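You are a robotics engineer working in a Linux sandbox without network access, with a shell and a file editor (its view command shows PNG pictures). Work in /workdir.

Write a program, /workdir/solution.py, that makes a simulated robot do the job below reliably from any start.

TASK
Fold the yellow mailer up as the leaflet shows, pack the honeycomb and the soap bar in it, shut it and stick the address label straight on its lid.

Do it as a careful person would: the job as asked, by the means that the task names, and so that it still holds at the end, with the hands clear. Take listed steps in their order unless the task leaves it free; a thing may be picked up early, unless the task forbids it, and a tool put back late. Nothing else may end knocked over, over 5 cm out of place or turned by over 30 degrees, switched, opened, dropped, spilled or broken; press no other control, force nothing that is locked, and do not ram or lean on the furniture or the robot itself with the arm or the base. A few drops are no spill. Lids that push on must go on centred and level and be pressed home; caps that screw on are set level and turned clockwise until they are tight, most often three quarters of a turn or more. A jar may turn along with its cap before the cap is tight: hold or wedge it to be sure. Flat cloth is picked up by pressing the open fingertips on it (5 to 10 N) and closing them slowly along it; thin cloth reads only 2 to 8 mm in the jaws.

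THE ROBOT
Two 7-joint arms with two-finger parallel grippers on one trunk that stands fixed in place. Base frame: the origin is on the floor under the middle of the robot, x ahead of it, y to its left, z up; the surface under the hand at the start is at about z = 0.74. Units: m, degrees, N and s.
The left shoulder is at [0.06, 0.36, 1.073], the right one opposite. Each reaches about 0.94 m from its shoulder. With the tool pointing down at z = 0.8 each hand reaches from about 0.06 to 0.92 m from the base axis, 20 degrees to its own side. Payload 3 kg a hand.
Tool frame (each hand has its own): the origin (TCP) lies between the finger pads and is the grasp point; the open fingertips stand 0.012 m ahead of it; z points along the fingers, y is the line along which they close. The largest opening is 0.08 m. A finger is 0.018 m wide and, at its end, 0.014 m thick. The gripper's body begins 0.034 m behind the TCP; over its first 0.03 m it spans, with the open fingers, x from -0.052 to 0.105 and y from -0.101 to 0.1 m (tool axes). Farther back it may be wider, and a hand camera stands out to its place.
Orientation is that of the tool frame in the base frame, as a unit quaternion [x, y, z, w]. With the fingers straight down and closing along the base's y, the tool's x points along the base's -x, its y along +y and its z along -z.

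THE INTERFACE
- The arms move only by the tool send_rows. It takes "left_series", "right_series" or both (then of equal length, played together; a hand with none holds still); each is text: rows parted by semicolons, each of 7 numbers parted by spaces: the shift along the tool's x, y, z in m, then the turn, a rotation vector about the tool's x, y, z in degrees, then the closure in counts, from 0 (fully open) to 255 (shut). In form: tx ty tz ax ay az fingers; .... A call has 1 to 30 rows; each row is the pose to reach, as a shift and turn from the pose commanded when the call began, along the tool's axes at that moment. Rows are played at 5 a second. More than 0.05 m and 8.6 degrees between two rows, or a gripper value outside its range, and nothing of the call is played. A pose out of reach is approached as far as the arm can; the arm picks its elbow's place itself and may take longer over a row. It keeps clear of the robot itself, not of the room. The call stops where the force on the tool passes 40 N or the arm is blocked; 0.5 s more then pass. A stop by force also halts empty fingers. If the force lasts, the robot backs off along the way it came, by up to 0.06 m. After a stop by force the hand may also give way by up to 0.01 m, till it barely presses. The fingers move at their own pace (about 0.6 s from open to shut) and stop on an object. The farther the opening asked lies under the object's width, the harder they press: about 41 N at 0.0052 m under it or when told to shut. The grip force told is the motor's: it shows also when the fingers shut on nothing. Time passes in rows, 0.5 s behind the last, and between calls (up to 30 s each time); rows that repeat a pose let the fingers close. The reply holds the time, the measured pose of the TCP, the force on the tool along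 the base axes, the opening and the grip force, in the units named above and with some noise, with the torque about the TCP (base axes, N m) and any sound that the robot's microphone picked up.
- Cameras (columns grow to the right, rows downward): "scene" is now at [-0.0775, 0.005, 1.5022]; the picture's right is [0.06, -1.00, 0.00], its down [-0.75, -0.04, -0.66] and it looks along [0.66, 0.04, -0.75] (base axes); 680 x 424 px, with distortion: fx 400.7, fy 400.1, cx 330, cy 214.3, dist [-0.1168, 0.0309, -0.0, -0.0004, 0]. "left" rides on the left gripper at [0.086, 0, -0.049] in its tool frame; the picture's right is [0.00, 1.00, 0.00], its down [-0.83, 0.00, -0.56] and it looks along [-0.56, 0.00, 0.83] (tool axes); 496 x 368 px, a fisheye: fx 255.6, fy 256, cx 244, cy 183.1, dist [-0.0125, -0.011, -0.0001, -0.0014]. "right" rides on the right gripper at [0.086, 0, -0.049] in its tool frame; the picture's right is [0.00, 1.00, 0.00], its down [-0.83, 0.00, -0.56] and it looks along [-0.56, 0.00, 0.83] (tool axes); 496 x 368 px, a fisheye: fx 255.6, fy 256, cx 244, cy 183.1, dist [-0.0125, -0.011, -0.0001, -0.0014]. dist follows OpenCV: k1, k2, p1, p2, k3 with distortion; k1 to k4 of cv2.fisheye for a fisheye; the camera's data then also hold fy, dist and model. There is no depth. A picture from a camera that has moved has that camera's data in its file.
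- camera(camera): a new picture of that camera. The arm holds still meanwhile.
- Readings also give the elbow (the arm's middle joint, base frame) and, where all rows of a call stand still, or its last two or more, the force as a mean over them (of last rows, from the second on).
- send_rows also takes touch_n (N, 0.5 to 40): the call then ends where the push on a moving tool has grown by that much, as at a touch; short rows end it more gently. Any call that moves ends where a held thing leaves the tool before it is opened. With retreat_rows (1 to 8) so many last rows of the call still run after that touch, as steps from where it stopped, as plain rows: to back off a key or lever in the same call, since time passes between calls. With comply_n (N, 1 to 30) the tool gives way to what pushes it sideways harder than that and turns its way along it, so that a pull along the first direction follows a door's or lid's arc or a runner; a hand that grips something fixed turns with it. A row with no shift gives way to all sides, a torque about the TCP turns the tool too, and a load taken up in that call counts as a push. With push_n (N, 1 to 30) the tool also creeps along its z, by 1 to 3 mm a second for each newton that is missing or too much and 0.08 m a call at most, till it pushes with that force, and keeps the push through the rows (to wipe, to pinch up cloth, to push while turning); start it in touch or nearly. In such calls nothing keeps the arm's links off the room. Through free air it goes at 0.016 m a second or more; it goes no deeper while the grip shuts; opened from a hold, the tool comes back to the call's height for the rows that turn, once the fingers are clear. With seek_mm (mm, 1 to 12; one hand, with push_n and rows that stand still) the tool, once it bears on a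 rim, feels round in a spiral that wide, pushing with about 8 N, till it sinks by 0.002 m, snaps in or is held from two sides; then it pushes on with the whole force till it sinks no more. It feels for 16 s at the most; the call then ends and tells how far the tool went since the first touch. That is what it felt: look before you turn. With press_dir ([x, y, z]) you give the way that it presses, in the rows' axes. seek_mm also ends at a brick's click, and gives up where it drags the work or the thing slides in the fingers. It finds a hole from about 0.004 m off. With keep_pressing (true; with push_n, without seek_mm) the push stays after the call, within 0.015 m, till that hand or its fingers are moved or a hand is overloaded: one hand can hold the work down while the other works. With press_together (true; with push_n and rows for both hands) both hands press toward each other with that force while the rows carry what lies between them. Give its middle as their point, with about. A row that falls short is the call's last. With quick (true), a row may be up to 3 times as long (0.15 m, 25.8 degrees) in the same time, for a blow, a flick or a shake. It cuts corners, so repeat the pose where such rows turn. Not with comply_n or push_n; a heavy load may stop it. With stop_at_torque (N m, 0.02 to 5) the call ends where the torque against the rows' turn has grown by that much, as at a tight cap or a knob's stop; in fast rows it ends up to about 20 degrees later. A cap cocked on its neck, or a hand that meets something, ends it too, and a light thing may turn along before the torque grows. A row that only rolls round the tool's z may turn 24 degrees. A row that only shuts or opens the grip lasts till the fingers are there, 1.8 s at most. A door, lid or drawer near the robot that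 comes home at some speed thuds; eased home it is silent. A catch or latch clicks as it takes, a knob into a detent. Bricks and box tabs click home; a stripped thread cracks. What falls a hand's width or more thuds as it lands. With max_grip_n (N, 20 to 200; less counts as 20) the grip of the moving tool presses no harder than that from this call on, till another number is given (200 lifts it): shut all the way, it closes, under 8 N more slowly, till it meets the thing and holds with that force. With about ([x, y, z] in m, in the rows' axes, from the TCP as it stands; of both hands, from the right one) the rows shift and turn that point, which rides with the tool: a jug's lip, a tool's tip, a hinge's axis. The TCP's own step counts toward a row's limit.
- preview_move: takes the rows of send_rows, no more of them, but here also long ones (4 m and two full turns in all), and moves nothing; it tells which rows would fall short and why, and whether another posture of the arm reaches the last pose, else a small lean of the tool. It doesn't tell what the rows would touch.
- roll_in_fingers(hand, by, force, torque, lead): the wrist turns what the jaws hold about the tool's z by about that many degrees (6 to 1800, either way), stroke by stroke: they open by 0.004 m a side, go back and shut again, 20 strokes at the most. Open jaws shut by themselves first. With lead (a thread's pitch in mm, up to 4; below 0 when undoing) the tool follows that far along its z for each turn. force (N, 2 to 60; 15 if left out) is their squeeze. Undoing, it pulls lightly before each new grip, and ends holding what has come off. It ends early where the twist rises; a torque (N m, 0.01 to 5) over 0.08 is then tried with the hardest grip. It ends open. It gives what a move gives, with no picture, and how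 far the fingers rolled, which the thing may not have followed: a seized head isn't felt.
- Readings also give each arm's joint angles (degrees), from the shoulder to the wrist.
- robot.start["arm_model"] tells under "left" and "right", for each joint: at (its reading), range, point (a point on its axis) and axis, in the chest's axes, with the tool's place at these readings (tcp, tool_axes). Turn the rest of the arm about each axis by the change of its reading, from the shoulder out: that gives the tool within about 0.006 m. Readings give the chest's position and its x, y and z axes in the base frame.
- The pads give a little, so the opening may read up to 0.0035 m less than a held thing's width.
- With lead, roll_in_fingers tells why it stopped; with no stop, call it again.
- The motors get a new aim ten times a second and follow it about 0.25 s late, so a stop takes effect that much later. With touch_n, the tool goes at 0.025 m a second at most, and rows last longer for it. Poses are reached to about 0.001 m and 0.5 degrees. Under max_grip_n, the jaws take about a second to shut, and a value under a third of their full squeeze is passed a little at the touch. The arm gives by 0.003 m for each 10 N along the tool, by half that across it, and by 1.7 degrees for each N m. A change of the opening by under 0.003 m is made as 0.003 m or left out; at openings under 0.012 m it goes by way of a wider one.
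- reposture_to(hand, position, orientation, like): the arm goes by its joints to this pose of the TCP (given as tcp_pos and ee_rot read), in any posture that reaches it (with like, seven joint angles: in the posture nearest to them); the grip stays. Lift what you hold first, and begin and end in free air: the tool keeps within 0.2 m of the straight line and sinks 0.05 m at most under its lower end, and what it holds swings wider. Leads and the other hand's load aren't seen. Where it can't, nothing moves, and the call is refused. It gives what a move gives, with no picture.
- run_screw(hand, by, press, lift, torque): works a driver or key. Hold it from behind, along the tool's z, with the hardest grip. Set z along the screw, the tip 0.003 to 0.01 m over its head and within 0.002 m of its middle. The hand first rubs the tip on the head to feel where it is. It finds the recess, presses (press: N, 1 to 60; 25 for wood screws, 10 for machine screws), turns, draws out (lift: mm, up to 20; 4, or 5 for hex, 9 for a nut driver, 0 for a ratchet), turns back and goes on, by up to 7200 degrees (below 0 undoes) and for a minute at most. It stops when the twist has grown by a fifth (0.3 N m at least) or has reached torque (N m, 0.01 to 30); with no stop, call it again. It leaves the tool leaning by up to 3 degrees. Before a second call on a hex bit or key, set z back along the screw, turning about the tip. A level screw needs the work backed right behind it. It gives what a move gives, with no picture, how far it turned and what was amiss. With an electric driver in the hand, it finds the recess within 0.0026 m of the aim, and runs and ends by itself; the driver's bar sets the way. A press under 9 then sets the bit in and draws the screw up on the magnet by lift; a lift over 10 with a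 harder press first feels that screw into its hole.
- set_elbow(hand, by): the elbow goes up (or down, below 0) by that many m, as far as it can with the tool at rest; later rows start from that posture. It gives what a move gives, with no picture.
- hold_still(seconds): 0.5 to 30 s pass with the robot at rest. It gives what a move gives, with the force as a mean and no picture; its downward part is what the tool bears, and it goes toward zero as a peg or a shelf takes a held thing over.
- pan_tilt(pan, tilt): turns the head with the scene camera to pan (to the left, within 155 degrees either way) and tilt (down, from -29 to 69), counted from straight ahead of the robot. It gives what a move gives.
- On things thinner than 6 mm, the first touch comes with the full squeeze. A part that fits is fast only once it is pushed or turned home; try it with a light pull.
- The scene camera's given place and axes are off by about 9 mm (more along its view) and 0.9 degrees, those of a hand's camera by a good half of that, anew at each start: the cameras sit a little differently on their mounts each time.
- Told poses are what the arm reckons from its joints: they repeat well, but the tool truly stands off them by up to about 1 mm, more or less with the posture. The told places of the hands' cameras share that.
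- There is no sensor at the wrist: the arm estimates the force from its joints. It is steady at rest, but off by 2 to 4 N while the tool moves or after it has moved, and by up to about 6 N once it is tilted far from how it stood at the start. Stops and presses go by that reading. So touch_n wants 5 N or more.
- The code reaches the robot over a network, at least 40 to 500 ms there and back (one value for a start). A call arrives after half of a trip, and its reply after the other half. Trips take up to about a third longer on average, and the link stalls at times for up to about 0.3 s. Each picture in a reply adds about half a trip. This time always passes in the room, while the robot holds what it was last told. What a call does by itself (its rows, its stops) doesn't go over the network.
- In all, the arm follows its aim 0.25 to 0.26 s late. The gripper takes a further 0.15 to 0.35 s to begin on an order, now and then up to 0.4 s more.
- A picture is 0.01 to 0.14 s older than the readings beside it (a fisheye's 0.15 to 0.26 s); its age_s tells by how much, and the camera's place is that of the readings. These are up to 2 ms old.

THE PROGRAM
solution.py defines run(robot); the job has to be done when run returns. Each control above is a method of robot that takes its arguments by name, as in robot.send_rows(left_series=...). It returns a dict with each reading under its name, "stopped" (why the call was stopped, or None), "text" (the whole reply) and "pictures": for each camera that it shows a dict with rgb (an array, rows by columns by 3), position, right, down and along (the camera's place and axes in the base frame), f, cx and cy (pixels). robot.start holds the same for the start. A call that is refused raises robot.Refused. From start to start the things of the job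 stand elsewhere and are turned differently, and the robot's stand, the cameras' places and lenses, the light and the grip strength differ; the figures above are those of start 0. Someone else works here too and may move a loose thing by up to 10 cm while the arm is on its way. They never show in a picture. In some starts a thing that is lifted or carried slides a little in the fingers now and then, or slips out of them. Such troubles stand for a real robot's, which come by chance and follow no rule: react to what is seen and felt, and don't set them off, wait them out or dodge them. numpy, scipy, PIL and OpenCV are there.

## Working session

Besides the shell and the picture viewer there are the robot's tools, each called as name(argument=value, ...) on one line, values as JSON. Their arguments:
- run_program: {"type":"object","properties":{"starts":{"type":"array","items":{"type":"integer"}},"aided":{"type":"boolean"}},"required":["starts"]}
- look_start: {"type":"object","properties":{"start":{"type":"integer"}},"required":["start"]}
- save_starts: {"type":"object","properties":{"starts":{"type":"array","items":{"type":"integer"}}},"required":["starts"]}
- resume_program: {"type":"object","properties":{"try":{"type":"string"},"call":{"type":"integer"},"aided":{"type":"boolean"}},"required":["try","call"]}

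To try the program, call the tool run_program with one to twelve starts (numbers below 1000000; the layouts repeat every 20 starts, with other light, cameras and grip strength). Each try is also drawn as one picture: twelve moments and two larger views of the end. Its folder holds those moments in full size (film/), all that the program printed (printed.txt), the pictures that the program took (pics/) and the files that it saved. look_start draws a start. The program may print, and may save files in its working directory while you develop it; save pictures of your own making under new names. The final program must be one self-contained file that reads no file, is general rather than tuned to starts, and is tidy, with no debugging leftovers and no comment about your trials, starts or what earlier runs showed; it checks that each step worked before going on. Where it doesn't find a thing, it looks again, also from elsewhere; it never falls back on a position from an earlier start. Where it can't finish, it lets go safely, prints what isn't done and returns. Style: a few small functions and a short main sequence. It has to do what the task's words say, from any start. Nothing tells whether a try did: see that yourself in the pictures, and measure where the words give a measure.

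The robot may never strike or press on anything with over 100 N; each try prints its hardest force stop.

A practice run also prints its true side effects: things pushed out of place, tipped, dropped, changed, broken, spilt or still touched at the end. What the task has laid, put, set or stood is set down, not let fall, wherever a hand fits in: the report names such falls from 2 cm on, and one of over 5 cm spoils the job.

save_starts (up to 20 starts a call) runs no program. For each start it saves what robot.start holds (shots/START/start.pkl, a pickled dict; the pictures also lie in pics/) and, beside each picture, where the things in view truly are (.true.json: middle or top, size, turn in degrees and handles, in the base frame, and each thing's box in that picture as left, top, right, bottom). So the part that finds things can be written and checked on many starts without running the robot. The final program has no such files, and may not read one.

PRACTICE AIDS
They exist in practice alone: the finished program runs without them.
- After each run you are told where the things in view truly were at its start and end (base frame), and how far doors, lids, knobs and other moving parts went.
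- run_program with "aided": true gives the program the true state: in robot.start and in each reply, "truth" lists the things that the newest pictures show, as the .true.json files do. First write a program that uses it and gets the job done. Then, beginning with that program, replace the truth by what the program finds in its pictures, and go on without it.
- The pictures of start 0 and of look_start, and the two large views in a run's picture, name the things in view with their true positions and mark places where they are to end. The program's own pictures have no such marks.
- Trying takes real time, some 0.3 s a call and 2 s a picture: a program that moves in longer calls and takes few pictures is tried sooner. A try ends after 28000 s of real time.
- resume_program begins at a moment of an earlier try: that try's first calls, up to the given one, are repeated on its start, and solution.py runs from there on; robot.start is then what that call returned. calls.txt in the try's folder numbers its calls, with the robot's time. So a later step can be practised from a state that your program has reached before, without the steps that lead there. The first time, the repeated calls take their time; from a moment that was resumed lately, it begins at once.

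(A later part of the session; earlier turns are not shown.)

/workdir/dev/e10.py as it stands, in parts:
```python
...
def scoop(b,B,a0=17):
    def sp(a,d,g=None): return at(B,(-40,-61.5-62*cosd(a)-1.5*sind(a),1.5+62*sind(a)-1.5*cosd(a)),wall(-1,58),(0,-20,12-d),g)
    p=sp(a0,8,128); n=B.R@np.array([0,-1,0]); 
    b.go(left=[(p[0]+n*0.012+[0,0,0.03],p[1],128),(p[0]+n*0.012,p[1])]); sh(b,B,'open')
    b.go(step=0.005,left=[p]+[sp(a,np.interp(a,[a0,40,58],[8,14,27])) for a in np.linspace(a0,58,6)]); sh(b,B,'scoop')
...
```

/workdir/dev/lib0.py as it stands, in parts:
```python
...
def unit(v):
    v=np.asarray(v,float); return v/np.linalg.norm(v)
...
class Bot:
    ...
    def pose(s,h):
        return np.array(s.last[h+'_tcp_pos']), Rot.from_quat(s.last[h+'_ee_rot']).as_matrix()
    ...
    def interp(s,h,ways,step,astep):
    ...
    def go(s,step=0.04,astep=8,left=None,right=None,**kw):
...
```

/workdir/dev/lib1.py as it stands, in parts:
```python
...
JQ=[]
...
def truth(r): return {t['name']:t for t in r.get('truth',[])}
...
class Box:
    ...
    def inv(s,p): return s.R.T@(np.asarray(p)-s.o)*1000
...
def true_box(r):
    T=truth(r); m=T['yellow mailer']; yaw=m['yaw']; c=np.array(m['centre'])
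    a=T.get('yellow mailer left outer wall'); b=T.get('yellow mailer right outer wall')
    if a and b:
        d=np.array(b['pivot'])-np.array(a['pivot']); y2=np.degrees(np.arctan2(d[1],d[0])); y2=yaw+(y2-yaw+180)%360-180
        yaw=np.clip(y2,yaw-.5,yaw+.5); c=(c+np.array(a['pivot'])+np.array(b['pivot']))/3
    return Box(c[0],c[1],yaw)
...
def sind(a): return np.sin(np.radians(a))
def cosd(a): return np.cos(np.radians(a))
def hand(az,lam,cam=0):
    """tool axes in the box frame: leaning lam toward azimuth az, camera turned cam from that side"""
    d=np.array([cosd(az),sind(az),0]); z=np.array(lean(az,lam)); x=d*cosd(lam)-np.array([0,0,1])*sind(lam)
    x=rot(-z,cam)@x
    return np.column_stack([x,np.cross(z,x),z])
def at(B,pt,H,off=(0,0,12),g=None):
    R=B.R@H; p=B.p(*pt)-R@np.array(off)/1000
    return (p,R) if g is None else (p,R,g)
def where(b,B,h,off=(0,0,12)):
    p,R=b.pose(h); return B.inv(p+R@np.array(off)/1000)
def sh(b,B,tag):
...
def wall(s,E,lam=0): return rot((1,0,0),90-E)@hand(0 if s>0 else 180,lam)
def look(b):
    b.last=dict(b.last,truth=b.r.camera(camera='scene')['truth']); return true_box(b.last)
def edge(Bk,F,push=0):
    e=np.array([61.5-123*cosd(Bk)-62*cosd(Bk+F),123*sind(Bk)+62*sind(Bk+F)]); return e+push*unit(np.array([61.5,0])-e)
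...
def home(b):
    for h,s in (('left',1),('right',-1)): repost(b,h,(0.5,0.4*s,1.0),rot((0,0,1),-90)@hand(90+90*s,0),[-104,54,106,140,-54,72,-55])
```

run_program(starts=[0], aided=true)

```text
start 0: the program ran to its end; ended at 53 s after 28 calls; force stops 0; side effects: hp box lid is still touched; picture: runs/028_start0/film.png
truly, at the start (base frame, m): yellow mailer middle [0.515, 0.03, 0.741], turned -97.0 degrees; honeycomb middle [0.651, 0.3, 0.75], turned 115.0 degrees; yellow mailer inside top [0.519, 0.029, 0.743], turned -97.0 degrees; soap bar middle [0.652, 0.439, 0.749], turned 99.0 degrees; address label middle [0.5, -0.268, 0.815], turned -104.0 degrees; yellow mailer left inner wall middle [0.539, 0.218, 0.741], turned to 0.0 degrees (shut 90.0, open 0.0); yellow mailer left wall top middle [0.535, 0.184, 0.741], turned to 0.0 degrees (shut 90.0, open 0.0); yellow mailer left outer wall middle [0.53, 0.149, 0.741], turned to 0.0 degrees (shut 90.0, open 0.0); yellow mailer right front ear middle [0.409, -0.069, 0.741], turned to -0.0 degrees (shut 90.0, open 0.0); yellow mailer left front ear middle [0.438, 0.153, 0.741], turned to -0.0 degrees (shut 90.0, open 0.0); yellow mailer right outer wall middle [0.499, -0.089, 0.741], turned to 0.0 degrees (shut 90.0, open 0.0); yellow mailer front wall middle [0.423, 0.042, 0.741], turned to 0.0 degrees (shut 90.0, open 0.0); yellow mailer left back ear middle [0.62, 0.13, 0.741], turned to 0.0 degrees (shut 90.0, open 0.0); yellow mailer right wall top middle [0.494, -0.124, 0.741], turned to 0.0 degrees (shut 90.0, open 0.0); yellow mailer right inner wall middle [0.49, -0.158, 0.741], turned to 0.0 degrees (shut 90.0, open 0.0); yellow mailer right back ear middle [0.591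, -0.093, 0.741], turned to 0.0 degrees (shut 90.0, open 0.0)
truly, at the end (base frame, m): yellow mailer middle [0.519, 0.027, 0.742], turned -97.0 degrees; honeycomb middle [0.651, 0.3, 0.75], turned 115.0 degrees; yellow mailer inside top [0.523, 0.027, 0.743], turned -97.0 degrees; soap bar middle [0.652, 0.439, 0.749], turned 99.0 degrees; address label middle [0.5, -0.268, 0.815], turned -104.0 degrees; yellow mailer front wall middle [0.427, 0.038, 0.742], turned to 1.0 degrees (shut 90.0, open 0.0); yellow mailer lid middle [0.702, 0.005, 0.741], turned to 0.1 degrees (shut 90.0, open 0.0); yellow mailer left lid wing middle [0.715, 0.105, 0.742], turned to 0.1 degrees (shut 90.0, open 0.0); yellow mailer left front ear middle [0.441, 0.15, 0.742], turned to -0.1 degrees (shut 90.0, open 0.0); yellow mailer tuck flap middle [0.789, -0.005, 0.742], turned to 0.0 degrees (shut 90.0, open 0.0); yellow mailer back wall middle [0.612, 0.016, 0.742], turned to -0.2 degrees (shut 90.0, open 0.0); yellow mailer left back ear middle [0.624, 0.128, 0.742], turned to 0.0 degrees (shut 90.0, open 0.0); yellow mailer left outer wall middle [0.533, 0.146, 0.742], turned to 0.0 degrees (shut 90.0, open 0.0); yellow mailer right lid wing middle [0.692, -0.094, 0.742], turned to 0.0 degrees (shut 90.0, open 0.0); yellow mailer right front ear middle [0.415, -0.074, 0.742], turned to -0.0 degrees (shut 90.0, open 0.0); yellow mailer left wall top middle [0.537, 0.181, 0.742], turned to 0.1 degrees (shut 90.0, open 0.0)
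truly, parts that move: yellow mailer left inner wall turns from 90 (shut) to 0 (open) degrees: 0 at the start, 0 to 0 on the way, 0 at the end; yellow mailer left wall top turns from 90 (shut) to 0 (open) degrees: 0 at the start, 0 to 0.1 on the way, 0.1 at the end; yellow mailer left outer wall turns from 90 (shut) to 0 (open) degrees: 0 at the start, 0 to 0.1 on the way, 0 at the end; yellow mailer right front ear turns from 90 (shut) to 0 (open) degrees: -0 at the start, -0 to -0 on the way, -0 at the end; yellow mailer left front ear turns from 90 (shut) to 0 (open) degrees: -0 at the start, -0.1 to -0 on the way, -0.1 at the end; yellow mailer right outer wall turns from 90 (shut) to 0 (open) degrees: 0 at the start, 0 to 0 on the way, 0 at the end; yellow mailer front wall turns from 90 (shut) to 0 (open) degrees: 0 at the start, 0 to 2.3 on the way, 1 at the end; yellow mailer left back ear turns from 90 (shut) to 0 (open) degrees: 0 at the start, 0 to 0 on the way, 0 at the end
touch [ -29.65 -128.54    0.95] [-1.0, -1.0, 2.4]
touch [ -29.75 -126.82    1.29] [-1.6, -0.2, 2.0]
touch [ -30.12 -126.63    1.17] [-0.1, -2.0, 1.2]
static 2 [ -30.07 -127.64    1.76] [-2.7, -0.4, 3.5]
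static 1 [ -30.39 -127.57    1.48] [-1.2, -0.2, 5.3]
static 0 [ -30.37 -127.58    1.34] [-1.1, -0.1, 6.7]
static -1 [ -30.27 -127.61    1.25] [-1.3, 0.3, 9.4]
static -2 [ -30.46 -127.4     0.97] [-1.2, 0.7, 12.2]
push [ -29.81 -122.18    1.48] [-7.9, 0.7, 1.2]
c0.6 n1 l e[1,-4,0] F[-1,-8,0] r e[0,3,8] F[2,5,11] F=1 B=4 lid=4 | [0.518, 0.029, 0.754] y-97 t8
push [ -29.85 -123.81    1.66] [-13.2, 1.4, 2.4]
c0.6 n3 l e[1,-5,0] F[0,-11,1] r e[0,4,8] F[2,7,13] F=2 B=5 lid=3 | [0.52, 0.028, 0.753] y-97 t8
push [ -29.34 -124.27    1.62] [-12.9, 1.2, 2.8]
c0.6 n1 l e[1,-5,0] F[-1,-13,1] r e[0,5,8] F[2,8,12] F=2 B=6 lid=2 | [0.52, 0.028, 0.753] y-97 t8
push [ -29.38 -124.32    0.94] [-12.2, 2.5, 2.9]
c0.0 n1 l e[1,-5,0] F[-2,-12,0] r e[0,5,8] F[1,9,12] F=2 B=6 lid=3 | [0.521, 0.027, 0.753] y-97 t9
```

```bash
cd /workdir
cat > dev/lib2.py <<'EOF'
def lag(b,h): return b.pose(h)[0]-b.cmd[h][0]
def feel(b,h,goal,n=5):
    """move toward goal till something stops the hand; True if it did"""
    d=unit(goal[0]-b.cmd[h][0])
    for _ in range(4):
        b.go(step=0.002,touch_n=n,**{h:[goal]})
        if not b.last['stopped']: return False
        p=b.pose(h)[0]; k=(p-goal[0])@d+0.002
        b.go(**{h:[(goal[0]+d*k,goal[1])]*2})
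        if -lag(b,h)@d>0.001: return True
    return False
HH=hand(0,22); LOW=(9,0,12); GU=-30
def lift_front(b,B):
    hv=190
    def lp(v,w,E=87,g=None,o=80): return at(B,(GU,v,w),wall(-1,E),(0,-o/2,12),g)
    def pt(t):
        v,w=edge(39*t,14*t**.5,P+2*t); return lp(v,W+w,np.interp(t,[0,.3,1],[87,72,66]))
    b.go(right=[at(B,(GU,hv,150),HH,LOW,255),at(B,(GU,hv,12),HH,LOW)],left=[lp(-127,150,87,0),lp(-127,6)])
    for P in (5,6,8):
        feel(b,'left',lp(-127,-5))
        W=where(b,B,'left',(0,-40,12))[2]+0.5
        b.go(step=0.003,right=[at(B,(GU,hv,-5),HH,LOW)],left=[lp(-127,W+1)])
        b.go(step=0.002,left=[lp(-127,W),lp(-123.5+P,W)])
        b.go(step=0.012,left=[pt(x) for x in (.01,.03,.07,.13,.2)]); sh(b,B,'catch W%.1f'%W)
        if (B.R.T@lag(b,'left'))[1]<-0.002: break
        b.go(left=[lp(-130,25),lp(-127,6)])
    b.go(step=0.012,left=[pt(x) for x in np.linspace(.2,1,13)[1:]]); sh(b,B,'lift')
    b.go(step=0.02,left=[pt(x) for x in (.85,.7,.55,.4)]+[lp(-135,35,62),lp(-135,11,58)]); sh(b,B,'back')
    b.go(step=0.008,left=[lp(-106,11,58),lp(-99,42,58)])
    b.go(step=0.008,right=[at(B,(GU,hv,8),HH,LOW)])
    b.go(left=[lp(-99,42,58,255*(1-o/80),o) for o in (64,48,32,24,16,8)]+[lp(-99,42,58,255,3)]*4); sh(b,B,'grip'); print(b.last['left_opening'],b.last['left_finger_force'])
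    b.go(right=[at(B,(GU,hv,60),HH,LOW)])
    return b.last['left_opening']>0.001
def gp(B,s,be,E,g=None,dr=0): return at(B,(GU,61.5-(123-dr)*cosd(be)-s*cosd(E),1.5+(123-dr)*sind(be)+s*sind(E)),wall(-1,E),(0,0,0),g)
def fold_back(b,B):
    b.go(step=0.02,left=[gp(B,60,0,60)])
    feel(b,'left',gp(B,35,0,60)); sh(b,B,'touch')
    s=(where(b,B,'left',(0,0,0))[2]-1.0)/sind(60); print('s',s)
    b.go(left=[gp(B,s,0,60)],right=[at(B,(45,200,60),HH,LOW),at(B,(45,200,12),HH,LOW)])
    b.go(step=0.004,right=[at(B,(45,200,-4),HH,LOW)]); sh(b,B,'hold')
    def EE(x): return 60+x*.4
    b0=0
    for be in (30,60,80,100):
        b.go(step=0.01,left=[gp(B,s,x,EE(x),dr=3) for x in range(b0+5,be+1,5)]); sh(b,B,'b%d'%be); b0=be
        if 'short by' in b.last['text']: return
    b.go(right=[at(B,(45,200,30),HH,LOW),at(B,(200,200,100),HH,LOW),at(B,(330,100,220),HH,LOW)]); sh(b,B,'free')
    for be in (115,130,145,155):
        b.go(step=0.01,left=[gp(B,s,x,EE(x),dr=4) for x in range(b0+5,be+1,5)]); sh(b,B,'b%d'%be); b0=be
        if b.last['stopped']: break
    b.go(step=0.01,left=[gp(B,s,x,EE(x),dr=1) for x in range(b0-5,84,-5)]); sh(b,B,'back')
    b.go(step=0.01,left=[gp(B,s,x,56+x*.42) for x in range(80,-1,-5)]); sh(b,B,'down')
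    b.go(left=[gp(B,s,0,x) for x in range(60,91,5)]); sh(b,B,'up')
    return s
EOF
cat > dev/e16.py <<'EOF'
def run(robot):
    b=Bot(robot); home(b)
    B=look(b)
    if not lift_front(b,B): return
    B=Box(0.47,0.06,-90); JQ[:]=['left']
    fold_back(b,B)
    look(b); sh(b,B,'end')
EOF
cat dev/lib0.py dev/lib1.py dev/lib2.py dev/e16.py > solution.py
```

```text
(no output)
```

run_program(starts=[0], aided=true)

```text
start 0: the program ran to its end; ended at 43 s after 21 calls; force stops 0; side effects: none; picture: runs/029_start0/film.png
truly, at the start (base frame, m): yellow mailer middle [0.515, 0.03, 0.741], turned -97.0 degrees; honeycomb middle [0.651, 0.3, 0.75], turned 115.0 degrees; yellow mailer inside top [0.519, 0.029, 0.743], turned -97.0 degrees; soap bar middle [0.652, 0.439, 0.749], turned 99.0 degrees; address label middle [0.5, -0.268, 0.815], turned -104.0 degrees; yellow mailer left inner wall middle [0.539, 0.218, 0.741], turned to 0.0 degrees (shut 90.0, open 0.0); yellow mailer left wall top middle [0.535, 0.184, 0.741], turned to 0.0 degrees (shut 90.0, open 0.0); yellow mailer left outer wall middle [0.53, 0.149, 0.741], turned to 0.0 degrees (shut 90.0, open 0.0); yellow mailer right front ear middle [0.409, -0.069, 0.741], turned to -0.0 degrees (shut 90.0, open 0.0); yellow mailer left front ear middle [0.438, 0.153, 0.741], turned to -0.0 degrees (shut 90.0, open 0.0); yellow mailer right outer wall middle [0.499, -0.089, 0.741], turned to 0.0 degrees (shut 90.0, open 0.0); yellow mailer front wall middle [0.423, 0.042, 0.741], turned to 0.0 degrees (shut 90.0, open 0.0); yellow mailer left back ear middle [0.62, 0.13, 0.741], turned to 0.0 degrees (shut 90.0, open 0.0); yellow mailer right wall top middle [0.494, -0.124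, 0.741], turned to 0.0 degrees (shut 90.0, open 0.0); yellow mailer right inner wall middle [0.49, -0.158, 0.741], turned to 0.0 degrees (shut 90.0, open 0.0); yellow mailer right back ear middle [0.591, -0.093, 0.741], turned to 0.0 degrees (shut 90.0, open 0.0)
truly, at the end (base frame, m): yellow mailer middle [0.542, 0.026, 0.742], turned -98.0 degrees; honeycomb middle [0.651, 0.3, 0.75], turned 115.0 degrees; yellow mailer inside top [0.546, 0.025, 0.743], turned -98.0 degrees; soap bar middle [0.652, 0.439, 0.749], turned 99.0 degrees; address label middle [0.5, -0.268, 0.815], turned -104.0 degrees; yellow mailer lid middle [0.723, 0.001, 0.76], turned to -0.3 degrees (shut 90.0, open 0.0); yellow mailer front wall middle [0.45, 0.038, 0.746], turned to 8.0 degrees (shut 90.0, open 0.0); yellow mailer left lid wing middle [0.738, 0.101, 0.76], turned to 0.1 degrees (shut 90.0, open 0.0); yellow mailer back wall middle [0.634, 0.013, 0.746], turned to 8.9 degrees (shut 90.0, open 0.0); yellow mailer left front ear middle [0.466, 0.149, 0.746], turned to 0.0 degrees (shut 90.0, open 0.0); yellow mailer tuck flap middle [0.809, -0.01, 0.773], turned to 0.1 degrees (shut 90.0, open 0.0); yellow mailer left back ear middle [0.647, 0.125, 0.746], turned to 0.0 degrees (shut 90.0, open 0.0); yellow mailer right lid wing middle [0.711, -0.098, 0.76], turned to 0.0 degrees (shut 90.0, open 0.0); yellow mailer right front ear middle [0.436, -0.074, 0.746], turned to -0.0 degrees (shut 90.0, open 0.0); yellow mailer left outer wall middle [0.558, 0.145, 0.742], turned to 0.1 degrees (shut 90.0, open 0.0); yellow mailer right back ear middle [0.618, -0.098, 0.746], turned to 0.0 degrees (shut 90.0, open 0.0)
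truly, parts that move: yellow mailer left inner wall turns from 90 (shut) to 0 (open) degrees: 0 at the start, 0 to 0 on the way, 0 at the end; yellow mailer left wall top turns from 90 (shut) to 0 (open) degrees: 0 at the start, 0 to 0 on the way, -0 at the end; yellow mailer left outer wall turns from 90 (shut) to 0 (open) degrees: 0 at the start, 0 to 0.1 on the way, 0.1 at the end; yellow mailer right front ear turns from 90 (shut) to 0 (open) degrees: -0 at the start, -0 to -0 on the way, -0 at the end; yellow mailer left front ear turns from 90 (shut) to 0 (open) degrees: -0 at the start, -0 to -0 on the way, 0 at the end; yellow mailer right outer wall turns from 90 (shut) to 0 (open) degrees: 0 at the start, 0 to 0 on the way, 0 at the end; yellow mailer front wall turns from 90 (shut) to 0 (open) degrees: 0 at the start, 0 to 23.3 on the way, 8 at the end; yellow mailer left back ear turns from 90 (shut) to 0 (open) degrees: 0 at the start, 0 to 0 on the way, 0 at the end
catch W1.6 l e[-1,0,0] F[2,0,1] r e[0,3,8] F[1,4,14] F=0 | [0.518, 0.03, 0.742] y-98 t0
catch W1.3 l e[1,-4,0] F[-2,-10,0] r e[0,3,8] F[3,4,15] F=2 B=5 lid=3 | [0.519, 0.03, 0.753] y-97 t8
lift    l e[2,-4,1] F[-1,-10,6] r e[0,4,8] F[3,5,15] F=23 B=34 lid=0 | [0.529, 0.028, 0.777] y-97 t34
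back    l e[0,0,0] F[0,0,2] r e[0,4,8] F[4,4,16] F=8 B=10 | [0.52, 0.029, 0.753] y-97 t11
grip    l e[0,0,0] F[1,2,1] r e[0,0,0] F[3,0,1] F=8 B=9 | [0.542, 0.026, 0.749] y-98 t7
      ! stopped in row 10 (left hand): the held thing left the tool; the commanded pose is now the measured one
0.0 31.6
```

```bash
cd /workdir
cat >> dev/lib2.py <<'EOF'
def creep(b,h,goal,step=0.0015,give=0.002):
    p=b.cmd[h][0]; d=unit(goal[0]-p); n=int(np.ceil(np.linalg.norm(goal[0]-p)/step))
    for i in range(1,n+1):
        b.go(**{h:[(p+(goal[0]-p)*i/n,goal[1])]})
        if -lag(b,h)@d>give or b.last['stopped']: return True
    return False
EOF
cat > dev/e14.py <<'EOF'
def run(robot):
    b=Bot(robot); home(b)
    B=look(b); hv=190
    def lp(v,w,E=87,g=None,o=80): return at(B,(GU,v,w),wall(-1,E),(0,-o/2,12),g)
    def wh(): return np.round(where(b,B,'left',(0,-40,12))[1:],1).tolist()
    b.go(right=[at(B,(GU,hv,150),HH,LOW,255),at(B,(GU,hv,12),HH,LOW)],left=[lp(-127,150,87,0),lp(-127,4)])
    creep(b,'left',lp(-127,-5)); W=wh()[1]; print('W',W)
    for c,P,E0 in ((0.5,5,87),(0.5,5,87),(0.5,5,87),(0.5,7,87),(0.,5,87),(1.0,5,87),(0.,5,88.5),(0.5,5,88.5)):
        b.go(step=0.003,right=[at(B,(GU,hv,8),HH,LOW)],left=[lp(-129,W+3,E0)])
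        B=true_box(b.last); w0=W+c-14*(cosd(87)-cosd(E0))
        b.go(step=0.003,right=[at(B,(GU,hv,-5),HH,LOW)],left=[lp(-127,w0+1,E0)])
        b.go(step=0.002,left=[lp(-127,w0,E0),lp(-123.5+P,w0,E0)]); s='c%.1f P%d E%.1f: %s %.0f'%(c,P,E0,wh(),b.last['left_contact_force'][0])
        def pt(t):
            v,w=edge(39*t,14*t**.5,P); return lp(v,w0+w,E0-50*t)
        for ts in ((.003,.01),(.03,.07),(.13,.2)):
            b.go(step=0.012,left=[pt(x) for x in ts]); s+=' > %s %.0f h%.0f'%(wh(),b.last['left_contact_force'][0],1000*truth(b.last)['yellow mailer front wall']['centre'][2]-741.5)
        print(s)
        b.go(step=0.012,left=[pt(.1),lp(-129,W+15,85),lp(-129,W+3)])
EOF
cat dev/lib0.py dev/lib1.py dev/lib2.py dev/e14.py > solution.py
```

```text
(no output)
```

run_program(starts=[0], aided=true)

```text
start 0: the program ran to its end; ended at 98 s after 65 calls; force stops 0; side effects: hp box lid is still touched; picture: runs/030_start0/film.png
truly, at the start (base frame, m): yellow mailer middle [0.515, 0.03, 0.741], turned -97.0 degrees; honeycomb middle [0.651, 0.3, 0.75], turned 115.0 degrees; yellow mailer inside top [0.519, 0.029, 0.743], turned -97.0 degrees; soap bar middle [0.652, 0.439, 0.749], turned 99.0 degrees; address label middle [0.5, -0.268, 0.815], turned -104.0 degrees; yellow mailer left inner wall middle [0.539, 0.218, 0.741], turned to 0.0 degrees (shut 90.0, open 0.0); yellow mailer left wall top middle [0.535, 0.184, 0.741], turned to 0.0 degrees (shut 90.0, open 0.0); yellow mailer left outer wall middle [0.53, 0.149, 0.741], turned to 0.0 degrees (shut 90.0, open 0.0); yellow mailer right front ear middle [0.409, -0.069, 0.741], turned to -0.0 degrees (shut 90.0, open 0.0); yellow mailer left front ear middle [0.438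, 0.153, 0.741], turned to -0.0 degrees (shut 90.0, open 0.0); yellow mailer right outer wall middle [0.499, -0.089, 0.741], turned to 0.0 degrees (shut 90.0, open 0.0); yellow mailer front wall middle [0.423, 0.042, 0.741], turned to 0.0 degrees (shut 90.0, open 0.0); yellow mailer left back ear middle [0.62, 0.13, 0.741], turned to 0.0 degrees (shut 90.0, open 0.0); yellow mailer right wall top middle [0.494, -0.124, 0.741], turned to 0.0 degrees (shut 90.0, open 0.0); yellow mailer right inner wall middle [0.49, -0.158, 0.741], turned to 0.0 degrees (shut 90.0, open 0.0); yellow mailer right back ear middle [0.591, -0.093, 0.741], turned to 0.0 degrees (shut 90.0, open 0.0)
truly, at the end (base frame, m): yellow mailer middle [0.526, 0.027, 0.742], turned -97.0 degrees; honeycomb middle [0.651, 0.3, 0.75], turned 115.0 degrees; yellow mailer inside top [0.53, 0.026, 0.743], turned -97.0 degrees; soap bar middle [0.652, 0.439, 0.749], turned 99.0 degrees; address label middle [0.5, -0.268, 0.815], turned -104.0 degrees; yellow mailer front wall middle [0.434, 0.038, 0.742], turned to 0.9 degrees (shut 90.0, open 0.0); yellow mailer lid middle [0.709, 0.005, 0.741], turned to 0.2 degrees (shut 90.0, open 0.0); yellow mailer left lid wing middle [0.722, 0.105, 0.742], turned to 0.1 degrees (shut 90.0, open 0.0); yellow mailer left front ear middle [0.448, 0.149, 0.742], turned to -0.0 degrees (shut 90.0, open 0.0); yellow mailer tuck flap middle [0.796, -0.005, 0.742], turned to 0.0 degrees (shut 90.0, open 0.0); yellow mailer back wall middle [0.619, 0.016, 0.742], turned to -0.3 degrees (shut 90.0, open 0.0); yellow mailer left back ear middle [0.63, 0.128, 0.742], turned to 0.0 degrees (shut 90.0, open 0.0); yellow mailer left outer wall middle [0.54, 0.146, 0.742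], turned to 0.0 degrees (shut 90.0, open 0.0); yellow mailer right lid wing middle [0.698, -0.095, 0.742], turned to 0.0 degrees (shut 90.0, open 0.0); yellow mailer right front ear middle [0.422, -0.074, 0.742], turned to -0.1 degrees (shut 90.0, open 0.0); yellow mailer left wall top middle [0.544, 0.181, 0.742], turned to -0.0 degrees (shut 90.0, open 0.0)
truly, parts that move: yellow mailer left inner wall turns from 90 (shut) to 0 (open) degrees: 0 at the start, 0 to 0 on the way, 0 at the end; yellow mailer left wall top turns from 90 (shut) to 0 (open) degrees: 0 at the start, 0 to 0 on the way, -0 at the end; yellow mailer left outer wall turns from 90 (shut) to 0 (open) degrees: 0 at the start, 0 to 0.1 on the way, 0 at the end; yellow mailer right front ear turns from 90 (shut) to 0 (open) degrees: -0 at the start, -0.1 to -0 on the way, -0.1 at the end; yellow mailer left front ear turns from 90 (shut) to 0 (open) degrees: -0 at the start, -0.1 to -0 on the way, -0 at the end; yellow mailer right outer wall turns from 90 (shut) to 0 (open) degrees: 0 at the start, 0 to 0 on the way, 0 at the end; yellow mailer front wall turns from 90 (shut) to 0 (open) degrees: 0 at the start, 0 to 1.6 on the way, 0.9 at the end; yellow mailer left back ear turns from 90 (shut) to 0 (open) degrees: 0 at the start, 0 to 0 on the way, 0 at the end
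W 0.8
c0.5 P5 E87.0: [-122.8, 1.7] -8 > [-122.4, 4.9] -7 h2 > [-121.7, 14.2] -5 h10 > [-117.4, 32.6] -2 h0
c0.5 P5 E87.0: [-122.1, 2.3] -8 > [-122.0, 5.0] -6 h2 > [-121.7, 14.4] -4 h10 > [-119.8, 33.1] -7 h26
c0.5 P5 E87.0: [-122.5, 1.6] -9 > [-122.2, 4.8] -7 h2 > [-121.7, 14.6] -6 h12 > [-120.0, 33.0] -5 h26
c0.5 P7 E87.0: [-121.8, 1.4] -10 > [-121.1, 4.7] -11 h2 > [-120.9, 14.4] -8 h12 > [-118.9, 32.5] -11 h26
c0.0 P5 E87.0: [-122.5, 1.5] -7 > [-122.1, 4.1] -7 h2 > [-121.7, 14.4] -6 h12 > [-119.8, 32.8] -6 h28
c1.0 P5 E87.0: [-121.6, 2.7] -7 > [-121.8, 5.3] -6 h2 > [-119.6, 15.1] -2 h0 > [-116.8, 33.2] 0 h0
c0.0 P5 E88.5: [-121.8, 1.3] -6 > [-121.7, 3.8] -7 h2 > [-121.0, 13.1] -5 h10 > [-119.4, 32.3] -6 h26
c0.5 P5 E88.5: [-122.4, 1.7] -6 > [-121.9, 3.6] -6 h2 > [-121.4, 13.8] -5 h10 > [-119.7, 32.6] -6 h26
```

```bash
cd /workdir
python3 - <<'EOF'
s=open('/workdir/dev/lib2.py').read()
a=s.index('def lift_front'); e=s.index('def gp(')
s=s[:a]+'''def lift_front(b,B):
    hv=190
    def lp(v,w,E=87,g=None,o=80): return at(B,(GU,v,w),wall(-1,E),(0,-o/2,12),g)
    def pt(t):
        v,w=edge(39*t,14*t**.5,P+t); return lp(v,W+w,np.interp(t,[0,.3,1],[87,74,66]))
    def cmd(): return B.inv(b.cmd['left'][0]+b.cmd['left'][1]@[0,-0.04,0.012])
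    b.go(right=[at(B,(GU,hv,150),HH,LOW,255),at(B,(GU,hv,12),HH,LOW)],left=[lp(-128,150,87,0),lp(-128,4)])
    for _ in range(3):
        creep(b,'left',lp(-128,-6))
        W=where(b,B,'left',(0,-40,12))[2]+0.3
        b.go(step=0.003,right=[at(B,(GU,hv,-5),HH,LOW)],left=[lp(-128,W+1),lp(-125,W+.5),lp(-123,W)])
        creep(b,'left',lp(-108,W),0.002,0.0042); P=cmd()[1]+123.5
        b.go(step=0.012,left=[pt(x) for x in (.01,.04,.1,.2,.3)]); sh(b,B,'catch W%.1f P%.1f'%(W,P))
        if (B.R.T@lag(b,'left'))[1]<-0.002: break
        b.go(left=[lp(-130,35),lp(-128,4)])
    b.go(step=0.012,left=[pt(x) for x in np.linspace(.3,1,11)[1:]]); sh(b,B,'lift')
    b.go(step=0.02,left=[pt(x) for x in (.85,.7,.55,.4)]+[lp(-135,35,62),lp(-135,11,58),lp(-116,11,58)]); sh(b,B,'back')
    creep(b,'left',lp(-88,11,58),0.003); v=cmd()[1]; sh(b,B,'under %.0f'%v)
    b.go(step=0.008,left=[lp(v+2,27,58)])
    b.go(step=0.008,right=[at(B,(GU,hv,8),HH,LOW)])
    b.go(left=[lp(v+2,27,58,255*(1-o/80)) for o in (64,48,32,20,10,0,0,0,0)]); sh(b,B,'grip'); print(b.last['left_opening'],b.last['left_finger_force'])
    b.go(right=[at(B,(GU,hv,60),HH,LOW)])
    return b.last['left_opening']>0.001
'''+s[e:]
s=s.replace("    feel(b,'left',gp(B,35,0,60)); sh","    creep(b,'left',gp(B,35,0,60),0.002); sh").replace("[2]-1.0)/sind(60)","[2]-0.7)/sind(60)").replace("gp(B,60,0,60)]","gp(B,58,0,60)]")
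open('/workdir/dev/lib2.py','w').write(s)
EOF
cat dev/lib0.py dev/lib1.py dev/lib2.py dev/e16.py > solution.py
```

```text
(no output)
```

run_program(starts=[0], aided=true)

```text
start 0: the program ran to its end; ended at 99 s after 60 calls; force stops 0; side effects: hp box front is still touched; picture: runs/031_start0/film.png
truly, at the start (base frame, m): yellow mailer middle [0.515, 0.03, 0.741], turned -97.0 degrees; honeycomb middle [0.651, 0.3, 0.75], turned 115.0 degrees; yellow mailer inside top [0.519, 0.029, 0.743], turned -97.0 degrees; soap bar middle [0.652, 0.439, 0.749], turned 99.0 degrees; address label middle [0.5, -0.268, 0.815], turned -104.0 degrees; yellow mailer left inner wall middle [0.539, 0.218, 0.741], turned to 0.0 degrees (shut 90.0, open 0.0); yellow mailer left wall top middle [0.535, 0.184, 0.741], turned to 0.0 degrees (shut 90.0, open 0.0); yellow mailer left outer wall middle [0.53, 0.149, 0.741], turned to 0.0 degrees (shut 90.0, open 0.0); yellow mailer right front ear middle [0.409, -0.069, 0.741], turned to -0.0 degrees (shut 90.0, open 0.0); yellow mailer left front ear middle [0.438, 0.153, 0.741], turned to -0.0 degrees (shut 90.0, open 0.0); yellow mailer right outer wall middle [0.499, -0.089, 0.741], turned to 0.0 degrees (shut 90.0, open 0.0); yellow mailer front wall middle [0.423, 0.042, 0.741], turned to 0.0 degrees (shut 90.0, open 0.0); yellow mailer left back ear middle [0.62, 0.13, 0.741], turned to 0.0 degrees (shut 90.0, open 0.0); yellow mailer right wall top middle [0.494, -0.124, 0.741], turned to 0.0 degrees (shut 90.0, open 0.0); yellow mailer right inner wall middle [0.49, -0.158, 0.741], turned to 0.0 degrees (shut 90.0, open 0.0); yellow mailer right back ear middle [0.591, -0.093, 0.741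], turned to 0.0 degrees (shut 90.0, open 0.0)
truly, at the end (base frame, m): yellow mailer middle [0.472, 0.058, 0.742], turned -90.0 degrees; honeycomb middle [0.651, 0.3, 0.75], turned 115.0 degrees; yellow mailer inside top [0.476, 0.058, 0.743], turned -90.0 degrees; soap bar middle [0.652, 0.439, 0.749], turned 99.0 degrees; address label middle [0.5, -0.268, 0.815], turned -104.0 degrees; yellow mailer front wall middle [0.41, 0.058, 0.773], turned to 89.0 degrees (shut 90.0, open 0.0); yellow mailer left front ear middle [0.41, 0.17, 0.772], turned to -0.0 degrees (shut 90.0, open 0.0); yellow mailer left outer wall middle [0.472, 0.178, 0.742], turned to 0.2 degrees (shut 90.0, open 0.0); yellow mailer back wall middle [0.548, 0.059, 0.77], turned to 63.6 degrees (shut 90.0, open 0.0); yellow mailer left wall top middle [0.472, 0.213, 0.742], turned to -0.1 degrees (shut 90.0, open 0.0); yellow mailer right front ear middle [0.4, -0.052, 0.772], turned to -24.7 degrees (shut 90.0, open 0.0); yellow mailer left back ear middle [0.547, 0.171, 0.769], turned to 0.0 degrees (shut 90.0, open 0.0); yellow mailer right outer wall middle [0.473, -0.062, 0.742], turned to 0.1 degrees (shut 90.0, open 0.0); yellow mailer left inner wall middle [0.471, 0.248, 0.742], turned to -0.0 degrees (shut 90.0, open 0.0); yellow mailer lid middle [0.58, 0.059, 0.855], turned to 9.1 degrees (shut 90.0, open 0.0); yellow mailer right back ear middle [0.548, -0.054, 0.769], turned to 0.0 degrees (shut 90.0, open 0.0)
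truly, parts that move: yellow mailer left inner wall turns from 90 (shut) to 0 (open) degrees: 0 at the start, 0 to 0 on the way, -0 at the end; yellow mailer left wall top turns from 90 (shut) to 0 (open) degrees: 0 at the start, -0.1 to 0 on the way, -0.1 at the end; yellow mailer left outer wall turns from 90 (shut) to 0 (open) degrees: 0 at the start, -3.1 to 0.7 on the way, 0.2 at the end; yellow mailer right front ear turns from 90 (shut) to 0 (open) degrees: -0 at the start, -77.9 to -0 on the way, -24.7 at the end; yellow mailer left front ear turns from 90 (shut) to 0 (open) degrees: -0 at the start, -0 to -0 on the way, -0 at the end; yellow mailer right outer wall turns from 90 (shut) to 0 (open) degrees: 0 at the start, -0.8 to 0.1 on the way, 0.1 at the end; yellow mailer front wall turns from 90 (shut) to 0 (open) degrees: 0 at the start, -45.2 to 89.1 on the way, 89 at the end; yellow mailer left back ear turns from 90 (shut) to 0 (open) degrees: 0 at the start, -4.6 to 0.2 on the way, 0 at the end
rip    l e[0,1,-1] F[0,0,3] r e[0,0,2] F[2,1,0] F=44 B=12 Lo=1 | [0.536, 0.026, 0.755] y-97 t12
0.0027 41.0
touch   l e[0,1,0] F[-1,-3,2] r e[0,0,2] F[2,0,0] F=59 B=8 Lo=1 | [0.472, 0.059, 0.742] y-90 t0
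      q [-21, 36, 55, 147, -117, 45, 44]
s 35.56477658208092
hold    l e[0,1,0] F[0,-2,4] r e[-1,1,7] F[4,-4,14] F=59 Lo=1 tuck=1 | [0.472, 0.059, 0.742] y-90 t0
      q [-21, 36, 55, 147, -117, 45, 44]
b30     l e[0,-1,-1] F[-1,-8,3] r e[0,2,7] F[3,1,12] F=45 B=25 Lo=1 lid=3 tuck=1 | [0.48, 0.059, 0.773] y-90 t28
      q [-33, 26, 64, 147, -85, 31, 14]
b60     l e[0,0,0] F[2,-7,5] r e[0,2,7] F[3,2,13] F=27 B=58 Lo=1 tuck=1 | [0.503, 0.058, 0.794] y-90 t59
      q [-43, 33, 75, 138, -58, 42, -15]
b80     l e[0,-1,1] F[0,-8,7] r e[0,2,7] F[3,2,12] F=15 B=78 rfe=-12 Lo=1 tuck=1 | [0.522, 0.059, 0.802] y-90 t78
      q [-40, 40, 73, 127, -49, 54, -27]
b100    l e[0,-1,3] F[-2,-14,13] r e[1,3,7] F[-1,-3,12] F=3 B=97 rfe=-78 tuck=1 | [0.544, 0.059, 0.803] y-90 t97
      q [-34, 48, 69, 114, -44, 65, -34]
      ! the right forearm leant on something, up to 12 N
free    l e[0,1,3] F[-4,-3,9] r e[0,0,0] F[1,0,0] F=3 B=98 rfe=-38 | [0.545, 0.058, 0.802] y-90 t98
      q [-34, 48, 69, 113, -44, 65, -34]
      ! the right forearm leant on something, up to 13 N
b115    l e[0,3,5] F[-1,-1,13] r e[0,0,0] F[1,0,0] F=-6 B=113 rfe=-38 | [0.561, 0.058, 0.798] y-90 t113
      q [-28, 53, 65, 101, -41, 73, -39]
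b130    l e[0,2,2] F[1,0,7] r e[0,0,0] F[1,0,1] F=-18 B=130 rfe=-38 lid=0 tuck=1 | [0.571, 0.058, 0.789] y-89 t130
      q [-21, 60, 60, 88, -38, 80, -44]
b145    l e[-1,5,8] F[0,4,15] r e[0,0,0] F[0,0,1] F=-27 B=139 rfe=-38 lbe=-1 Lo=-3 lid=8 tuck=1 | [0.583, 0.059, 0.784] y-89 t146
      q [-14, 67, 57, 72, -36, 90, -48]
b155    l e[0,2,3] F[0,-1,11] r e[0,0,0] F[0,0,2] F=-45 B=140 rfe=-38 lbe=-5 Lo=-2 lid=29 tuck=1 | [0.582, 0.058, 0.784] y-89 t169
      q [-9, 72, 54, 61, -35, 95, -52]
back    l e[1,1,0] F[-1,1,5] r e[0,0,0] F[1,0,0] B=93 rfe=-38 Lo=-1 Ro=-1 lid=9 | [0.52, 0.058, 0.803] y-89 t93
      q [-39, 42, 72, 124, -47, 56, -28]
down    l e[0,1,0] F[0,-1,5] r e[0,0,0] F[2,-1,0] F=54 B=63 rfe=-10 | [0.471, 0.058, 0.742] y-90 t1
      q [-18, 35, 54, 148, -121, 48, 50]
up      l e[0,1,-1] F[-1,-3,2] r e[0,0,0] F[2,-1,0] F=89 B=64 rfe=-25 lid=9 | [0.472, 0.059, 0.742] y-90 t0
      q [-29, 42, 57, 140, -71, 36, -4]
end     l e[0,1,-1] F[-1,-3,2] r e[0,0,0] F[2,-1,0] F=89 B=64 rfe=-25 lid=9 | [0.472, 0.059, 0.742] y-90 t0
      q [-29, 42, 57, 140, -71, 36, -4]
```

```bash
cd /workdir
for r in 014 015 016 017; do echo == $r; cut -c1-170 runs/${r}_start0/printed.txt | grep -v '^ *!' | sed 's/ l e.*F\[[-0-9,]*\] r e[^F]*F\[[-0-9,]*\]//' | cut -c1-60 | tr '\n' ';' | cut -c1-1500; echo; done; tail -22 runs/031_start0/calls.txt | tr '\n' ';'
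```

```text
== 014
[0.5147 0.03   0.74  ] -97.44532484714685;above    | [0.515, 0.03, 0.741] y-97 t0;table 0.17749565551272717;hold     | [0.515, 0.03, 0.741] y-97 t0;push     | [0.518, 0.031, 0.741] y-97 t0;a20     F=17 | [0.519, 0.031, 0.741] y-96 t0;a45     F=7 | [0.521, 0.031, 0.741] y-95 t0;a60     F=7 | [0.521, 0.031, 0.741] y-95 t0;a75     F=7 | [0.521, 0.031, 0.741] y-95 t0;a90     F=7 | [0.521, 0.031, 0.741] y-95 t0;back    F=7 | [0.521, 0.031, 0.741] y-95 t0;wait    F=7 | [0.521, 0.031, 0.741] y-95 t0;up      F=7 | [0.521, 0.031, 0.742] y-95 t0;to90    F=6 | [0.522, 0.031, 0.742] y-95 t0;rel     F=6 | [0.522, 0.031, 0.742] y-95 t0;wait    F=6 | [0.522, 0.031, 0.742] y-95 t0;to105   F=6 | [0.524, 0.031, 0.742] y-95 t0;rel     F=6 | [0.524, 0.031, 0.742] y-95 t0;wait    F=6 | [0.524, 0.031, 0.742] y-95 t0;to120   F=6 | [0.526, 0.031, 0.742] y-95 t0;rel     F=6 | [0.526, 0.031, 0.742] y-95 t0;wait    F=6 | [0.526, 0.031, 0.742] y-95 t0;to135   F=6 | [0.53, 0.031, 0.742] y-95 t0;rel     F=6 | [0.535, 0.032, 0.741] y-95 t0;wait    F=6 | [0.534, 0.032, 0.741] y-95 t0;wait    F=6 | [0.534, 0.032, 0.741] y-95 t0;

== 015
above    | [0.515, 0.03, 0.741] y-97 t0;table 0.36193297537501223;hold     | [0.515, 0.03, 0.741] y-97 t0;push     | [0.517, 0.029, 0.741] y-97 t0;a20     F=18 | [0.519, 0.029, 0.741] y-97 t0;a45     F=43 | [0.52, 0.029, 0.741] y-97 t0;a60     F=59 | [0.52, 0.029, 0.741] y-97 t0;a75     F=71 | [0.52, 0.029, 0.741] y-97 t0;back    F=34 | [0.52, 0.029, 0.741] y-97 t0;wait    F=34 | [0.52, 0.029, 0.741] y-97 t0;up      F=34 | [0.519, 0.029, 0.741] y-97 t0;to90    F=86 | [0.529, 0.028, 0.742] y-97 t0;rel     F=43 | [0.553, 0.025, 0.742] y-96 t0;wait    F=43 | [0.553, 0.025, 0.742] y-96 t0;to105   F=104 | [0.558, 0.023, 0.741] y-97 t0;rel     F=54 | [0.583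, 0.021, 0.742] y-95 t0;wait    F=54 | [0.583, 0.021, 0.742] y-95 t0;to120   F=119 | [0.587, 0.019, 0.742] y-95 t0;rel     F=62 | [0.589, 0.018, 0.742] y-95 t0;wait    F=62 | [0.589, 0.018, 0.742] y-95 t0;to133   F=130 B=1 | [0.595, 0.018, 0.743] y-95 t1;rel     F=71 | [0.609, 0.018, 0.741] y-95 t0;wait    F=71 | [0.609, 0.018, 0.741] y-95 t0;wait    F=71 | [0.609, 0.018, 0.741] y-95 t0;

== 016

== 017
above    | [0.515, 0.03, 0.741] y-97 t0;table 0.543555384941441;hold     | [0.515, 0.03, 0.741] y-97 t0;push     | [0.517, 0.03, 0.741] y-98 t0;a45     F=40 | [0.52, 0.029, 0.741] y-98 t0;a70     F=25 | [0.52, 0.029, 0.741] y-98 t0;a85     F=25 | [0.52, 0.029, 0.741] y-98 t0;back    F=25 | [0.52, 0.029, 0.741] y-98 t0;

39 53.6 s send_rows;40 54.5 s send_rows;41 55.3 s send_rows;42 56.1 s send_rows;43 57.0 s send_rows;44 58.5 s send_rows;45 60.1 s send_rows;46 63.2 s send_rows;47 66.2 s send_rows;48 68.6 s send_rows;49 70.8 s send_rows;50 73.9 s send_rows;51 75.8 s send_rows;52 77.6 s send_rows;53 79.5 s send_rows;54 80.9 s send_rows;55 85.6 s send_rows;56 87.8 s send_rows;57 92.5 s send_rows;58 96.0 s send_rows;59 98.2 s send_rows;60 98.4 s camera;
```

```bash
cd /workdir && ls runs/031_start0/film && python3 -c "
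from PIL import Image; import glob
f=sorted(glob.glob('runs/031_start0/film/*.png'))[7:11]
im=Image.new('RGB',(1360,848))
for i,x in enumerate(f): im.paste(Image.open(x).resize((680,424)),(680*(i%2),424*(i//2)))
im.save('/tmp/v.png')"
```

```text
00_0s.png
01_9s.png
02_15s.png
03_27s.png
04_37s.png
05_49s.png
06_54s.png
07_66s.png
08_79s.png
09_92s.png
10_98s.png
11_99s.png
```

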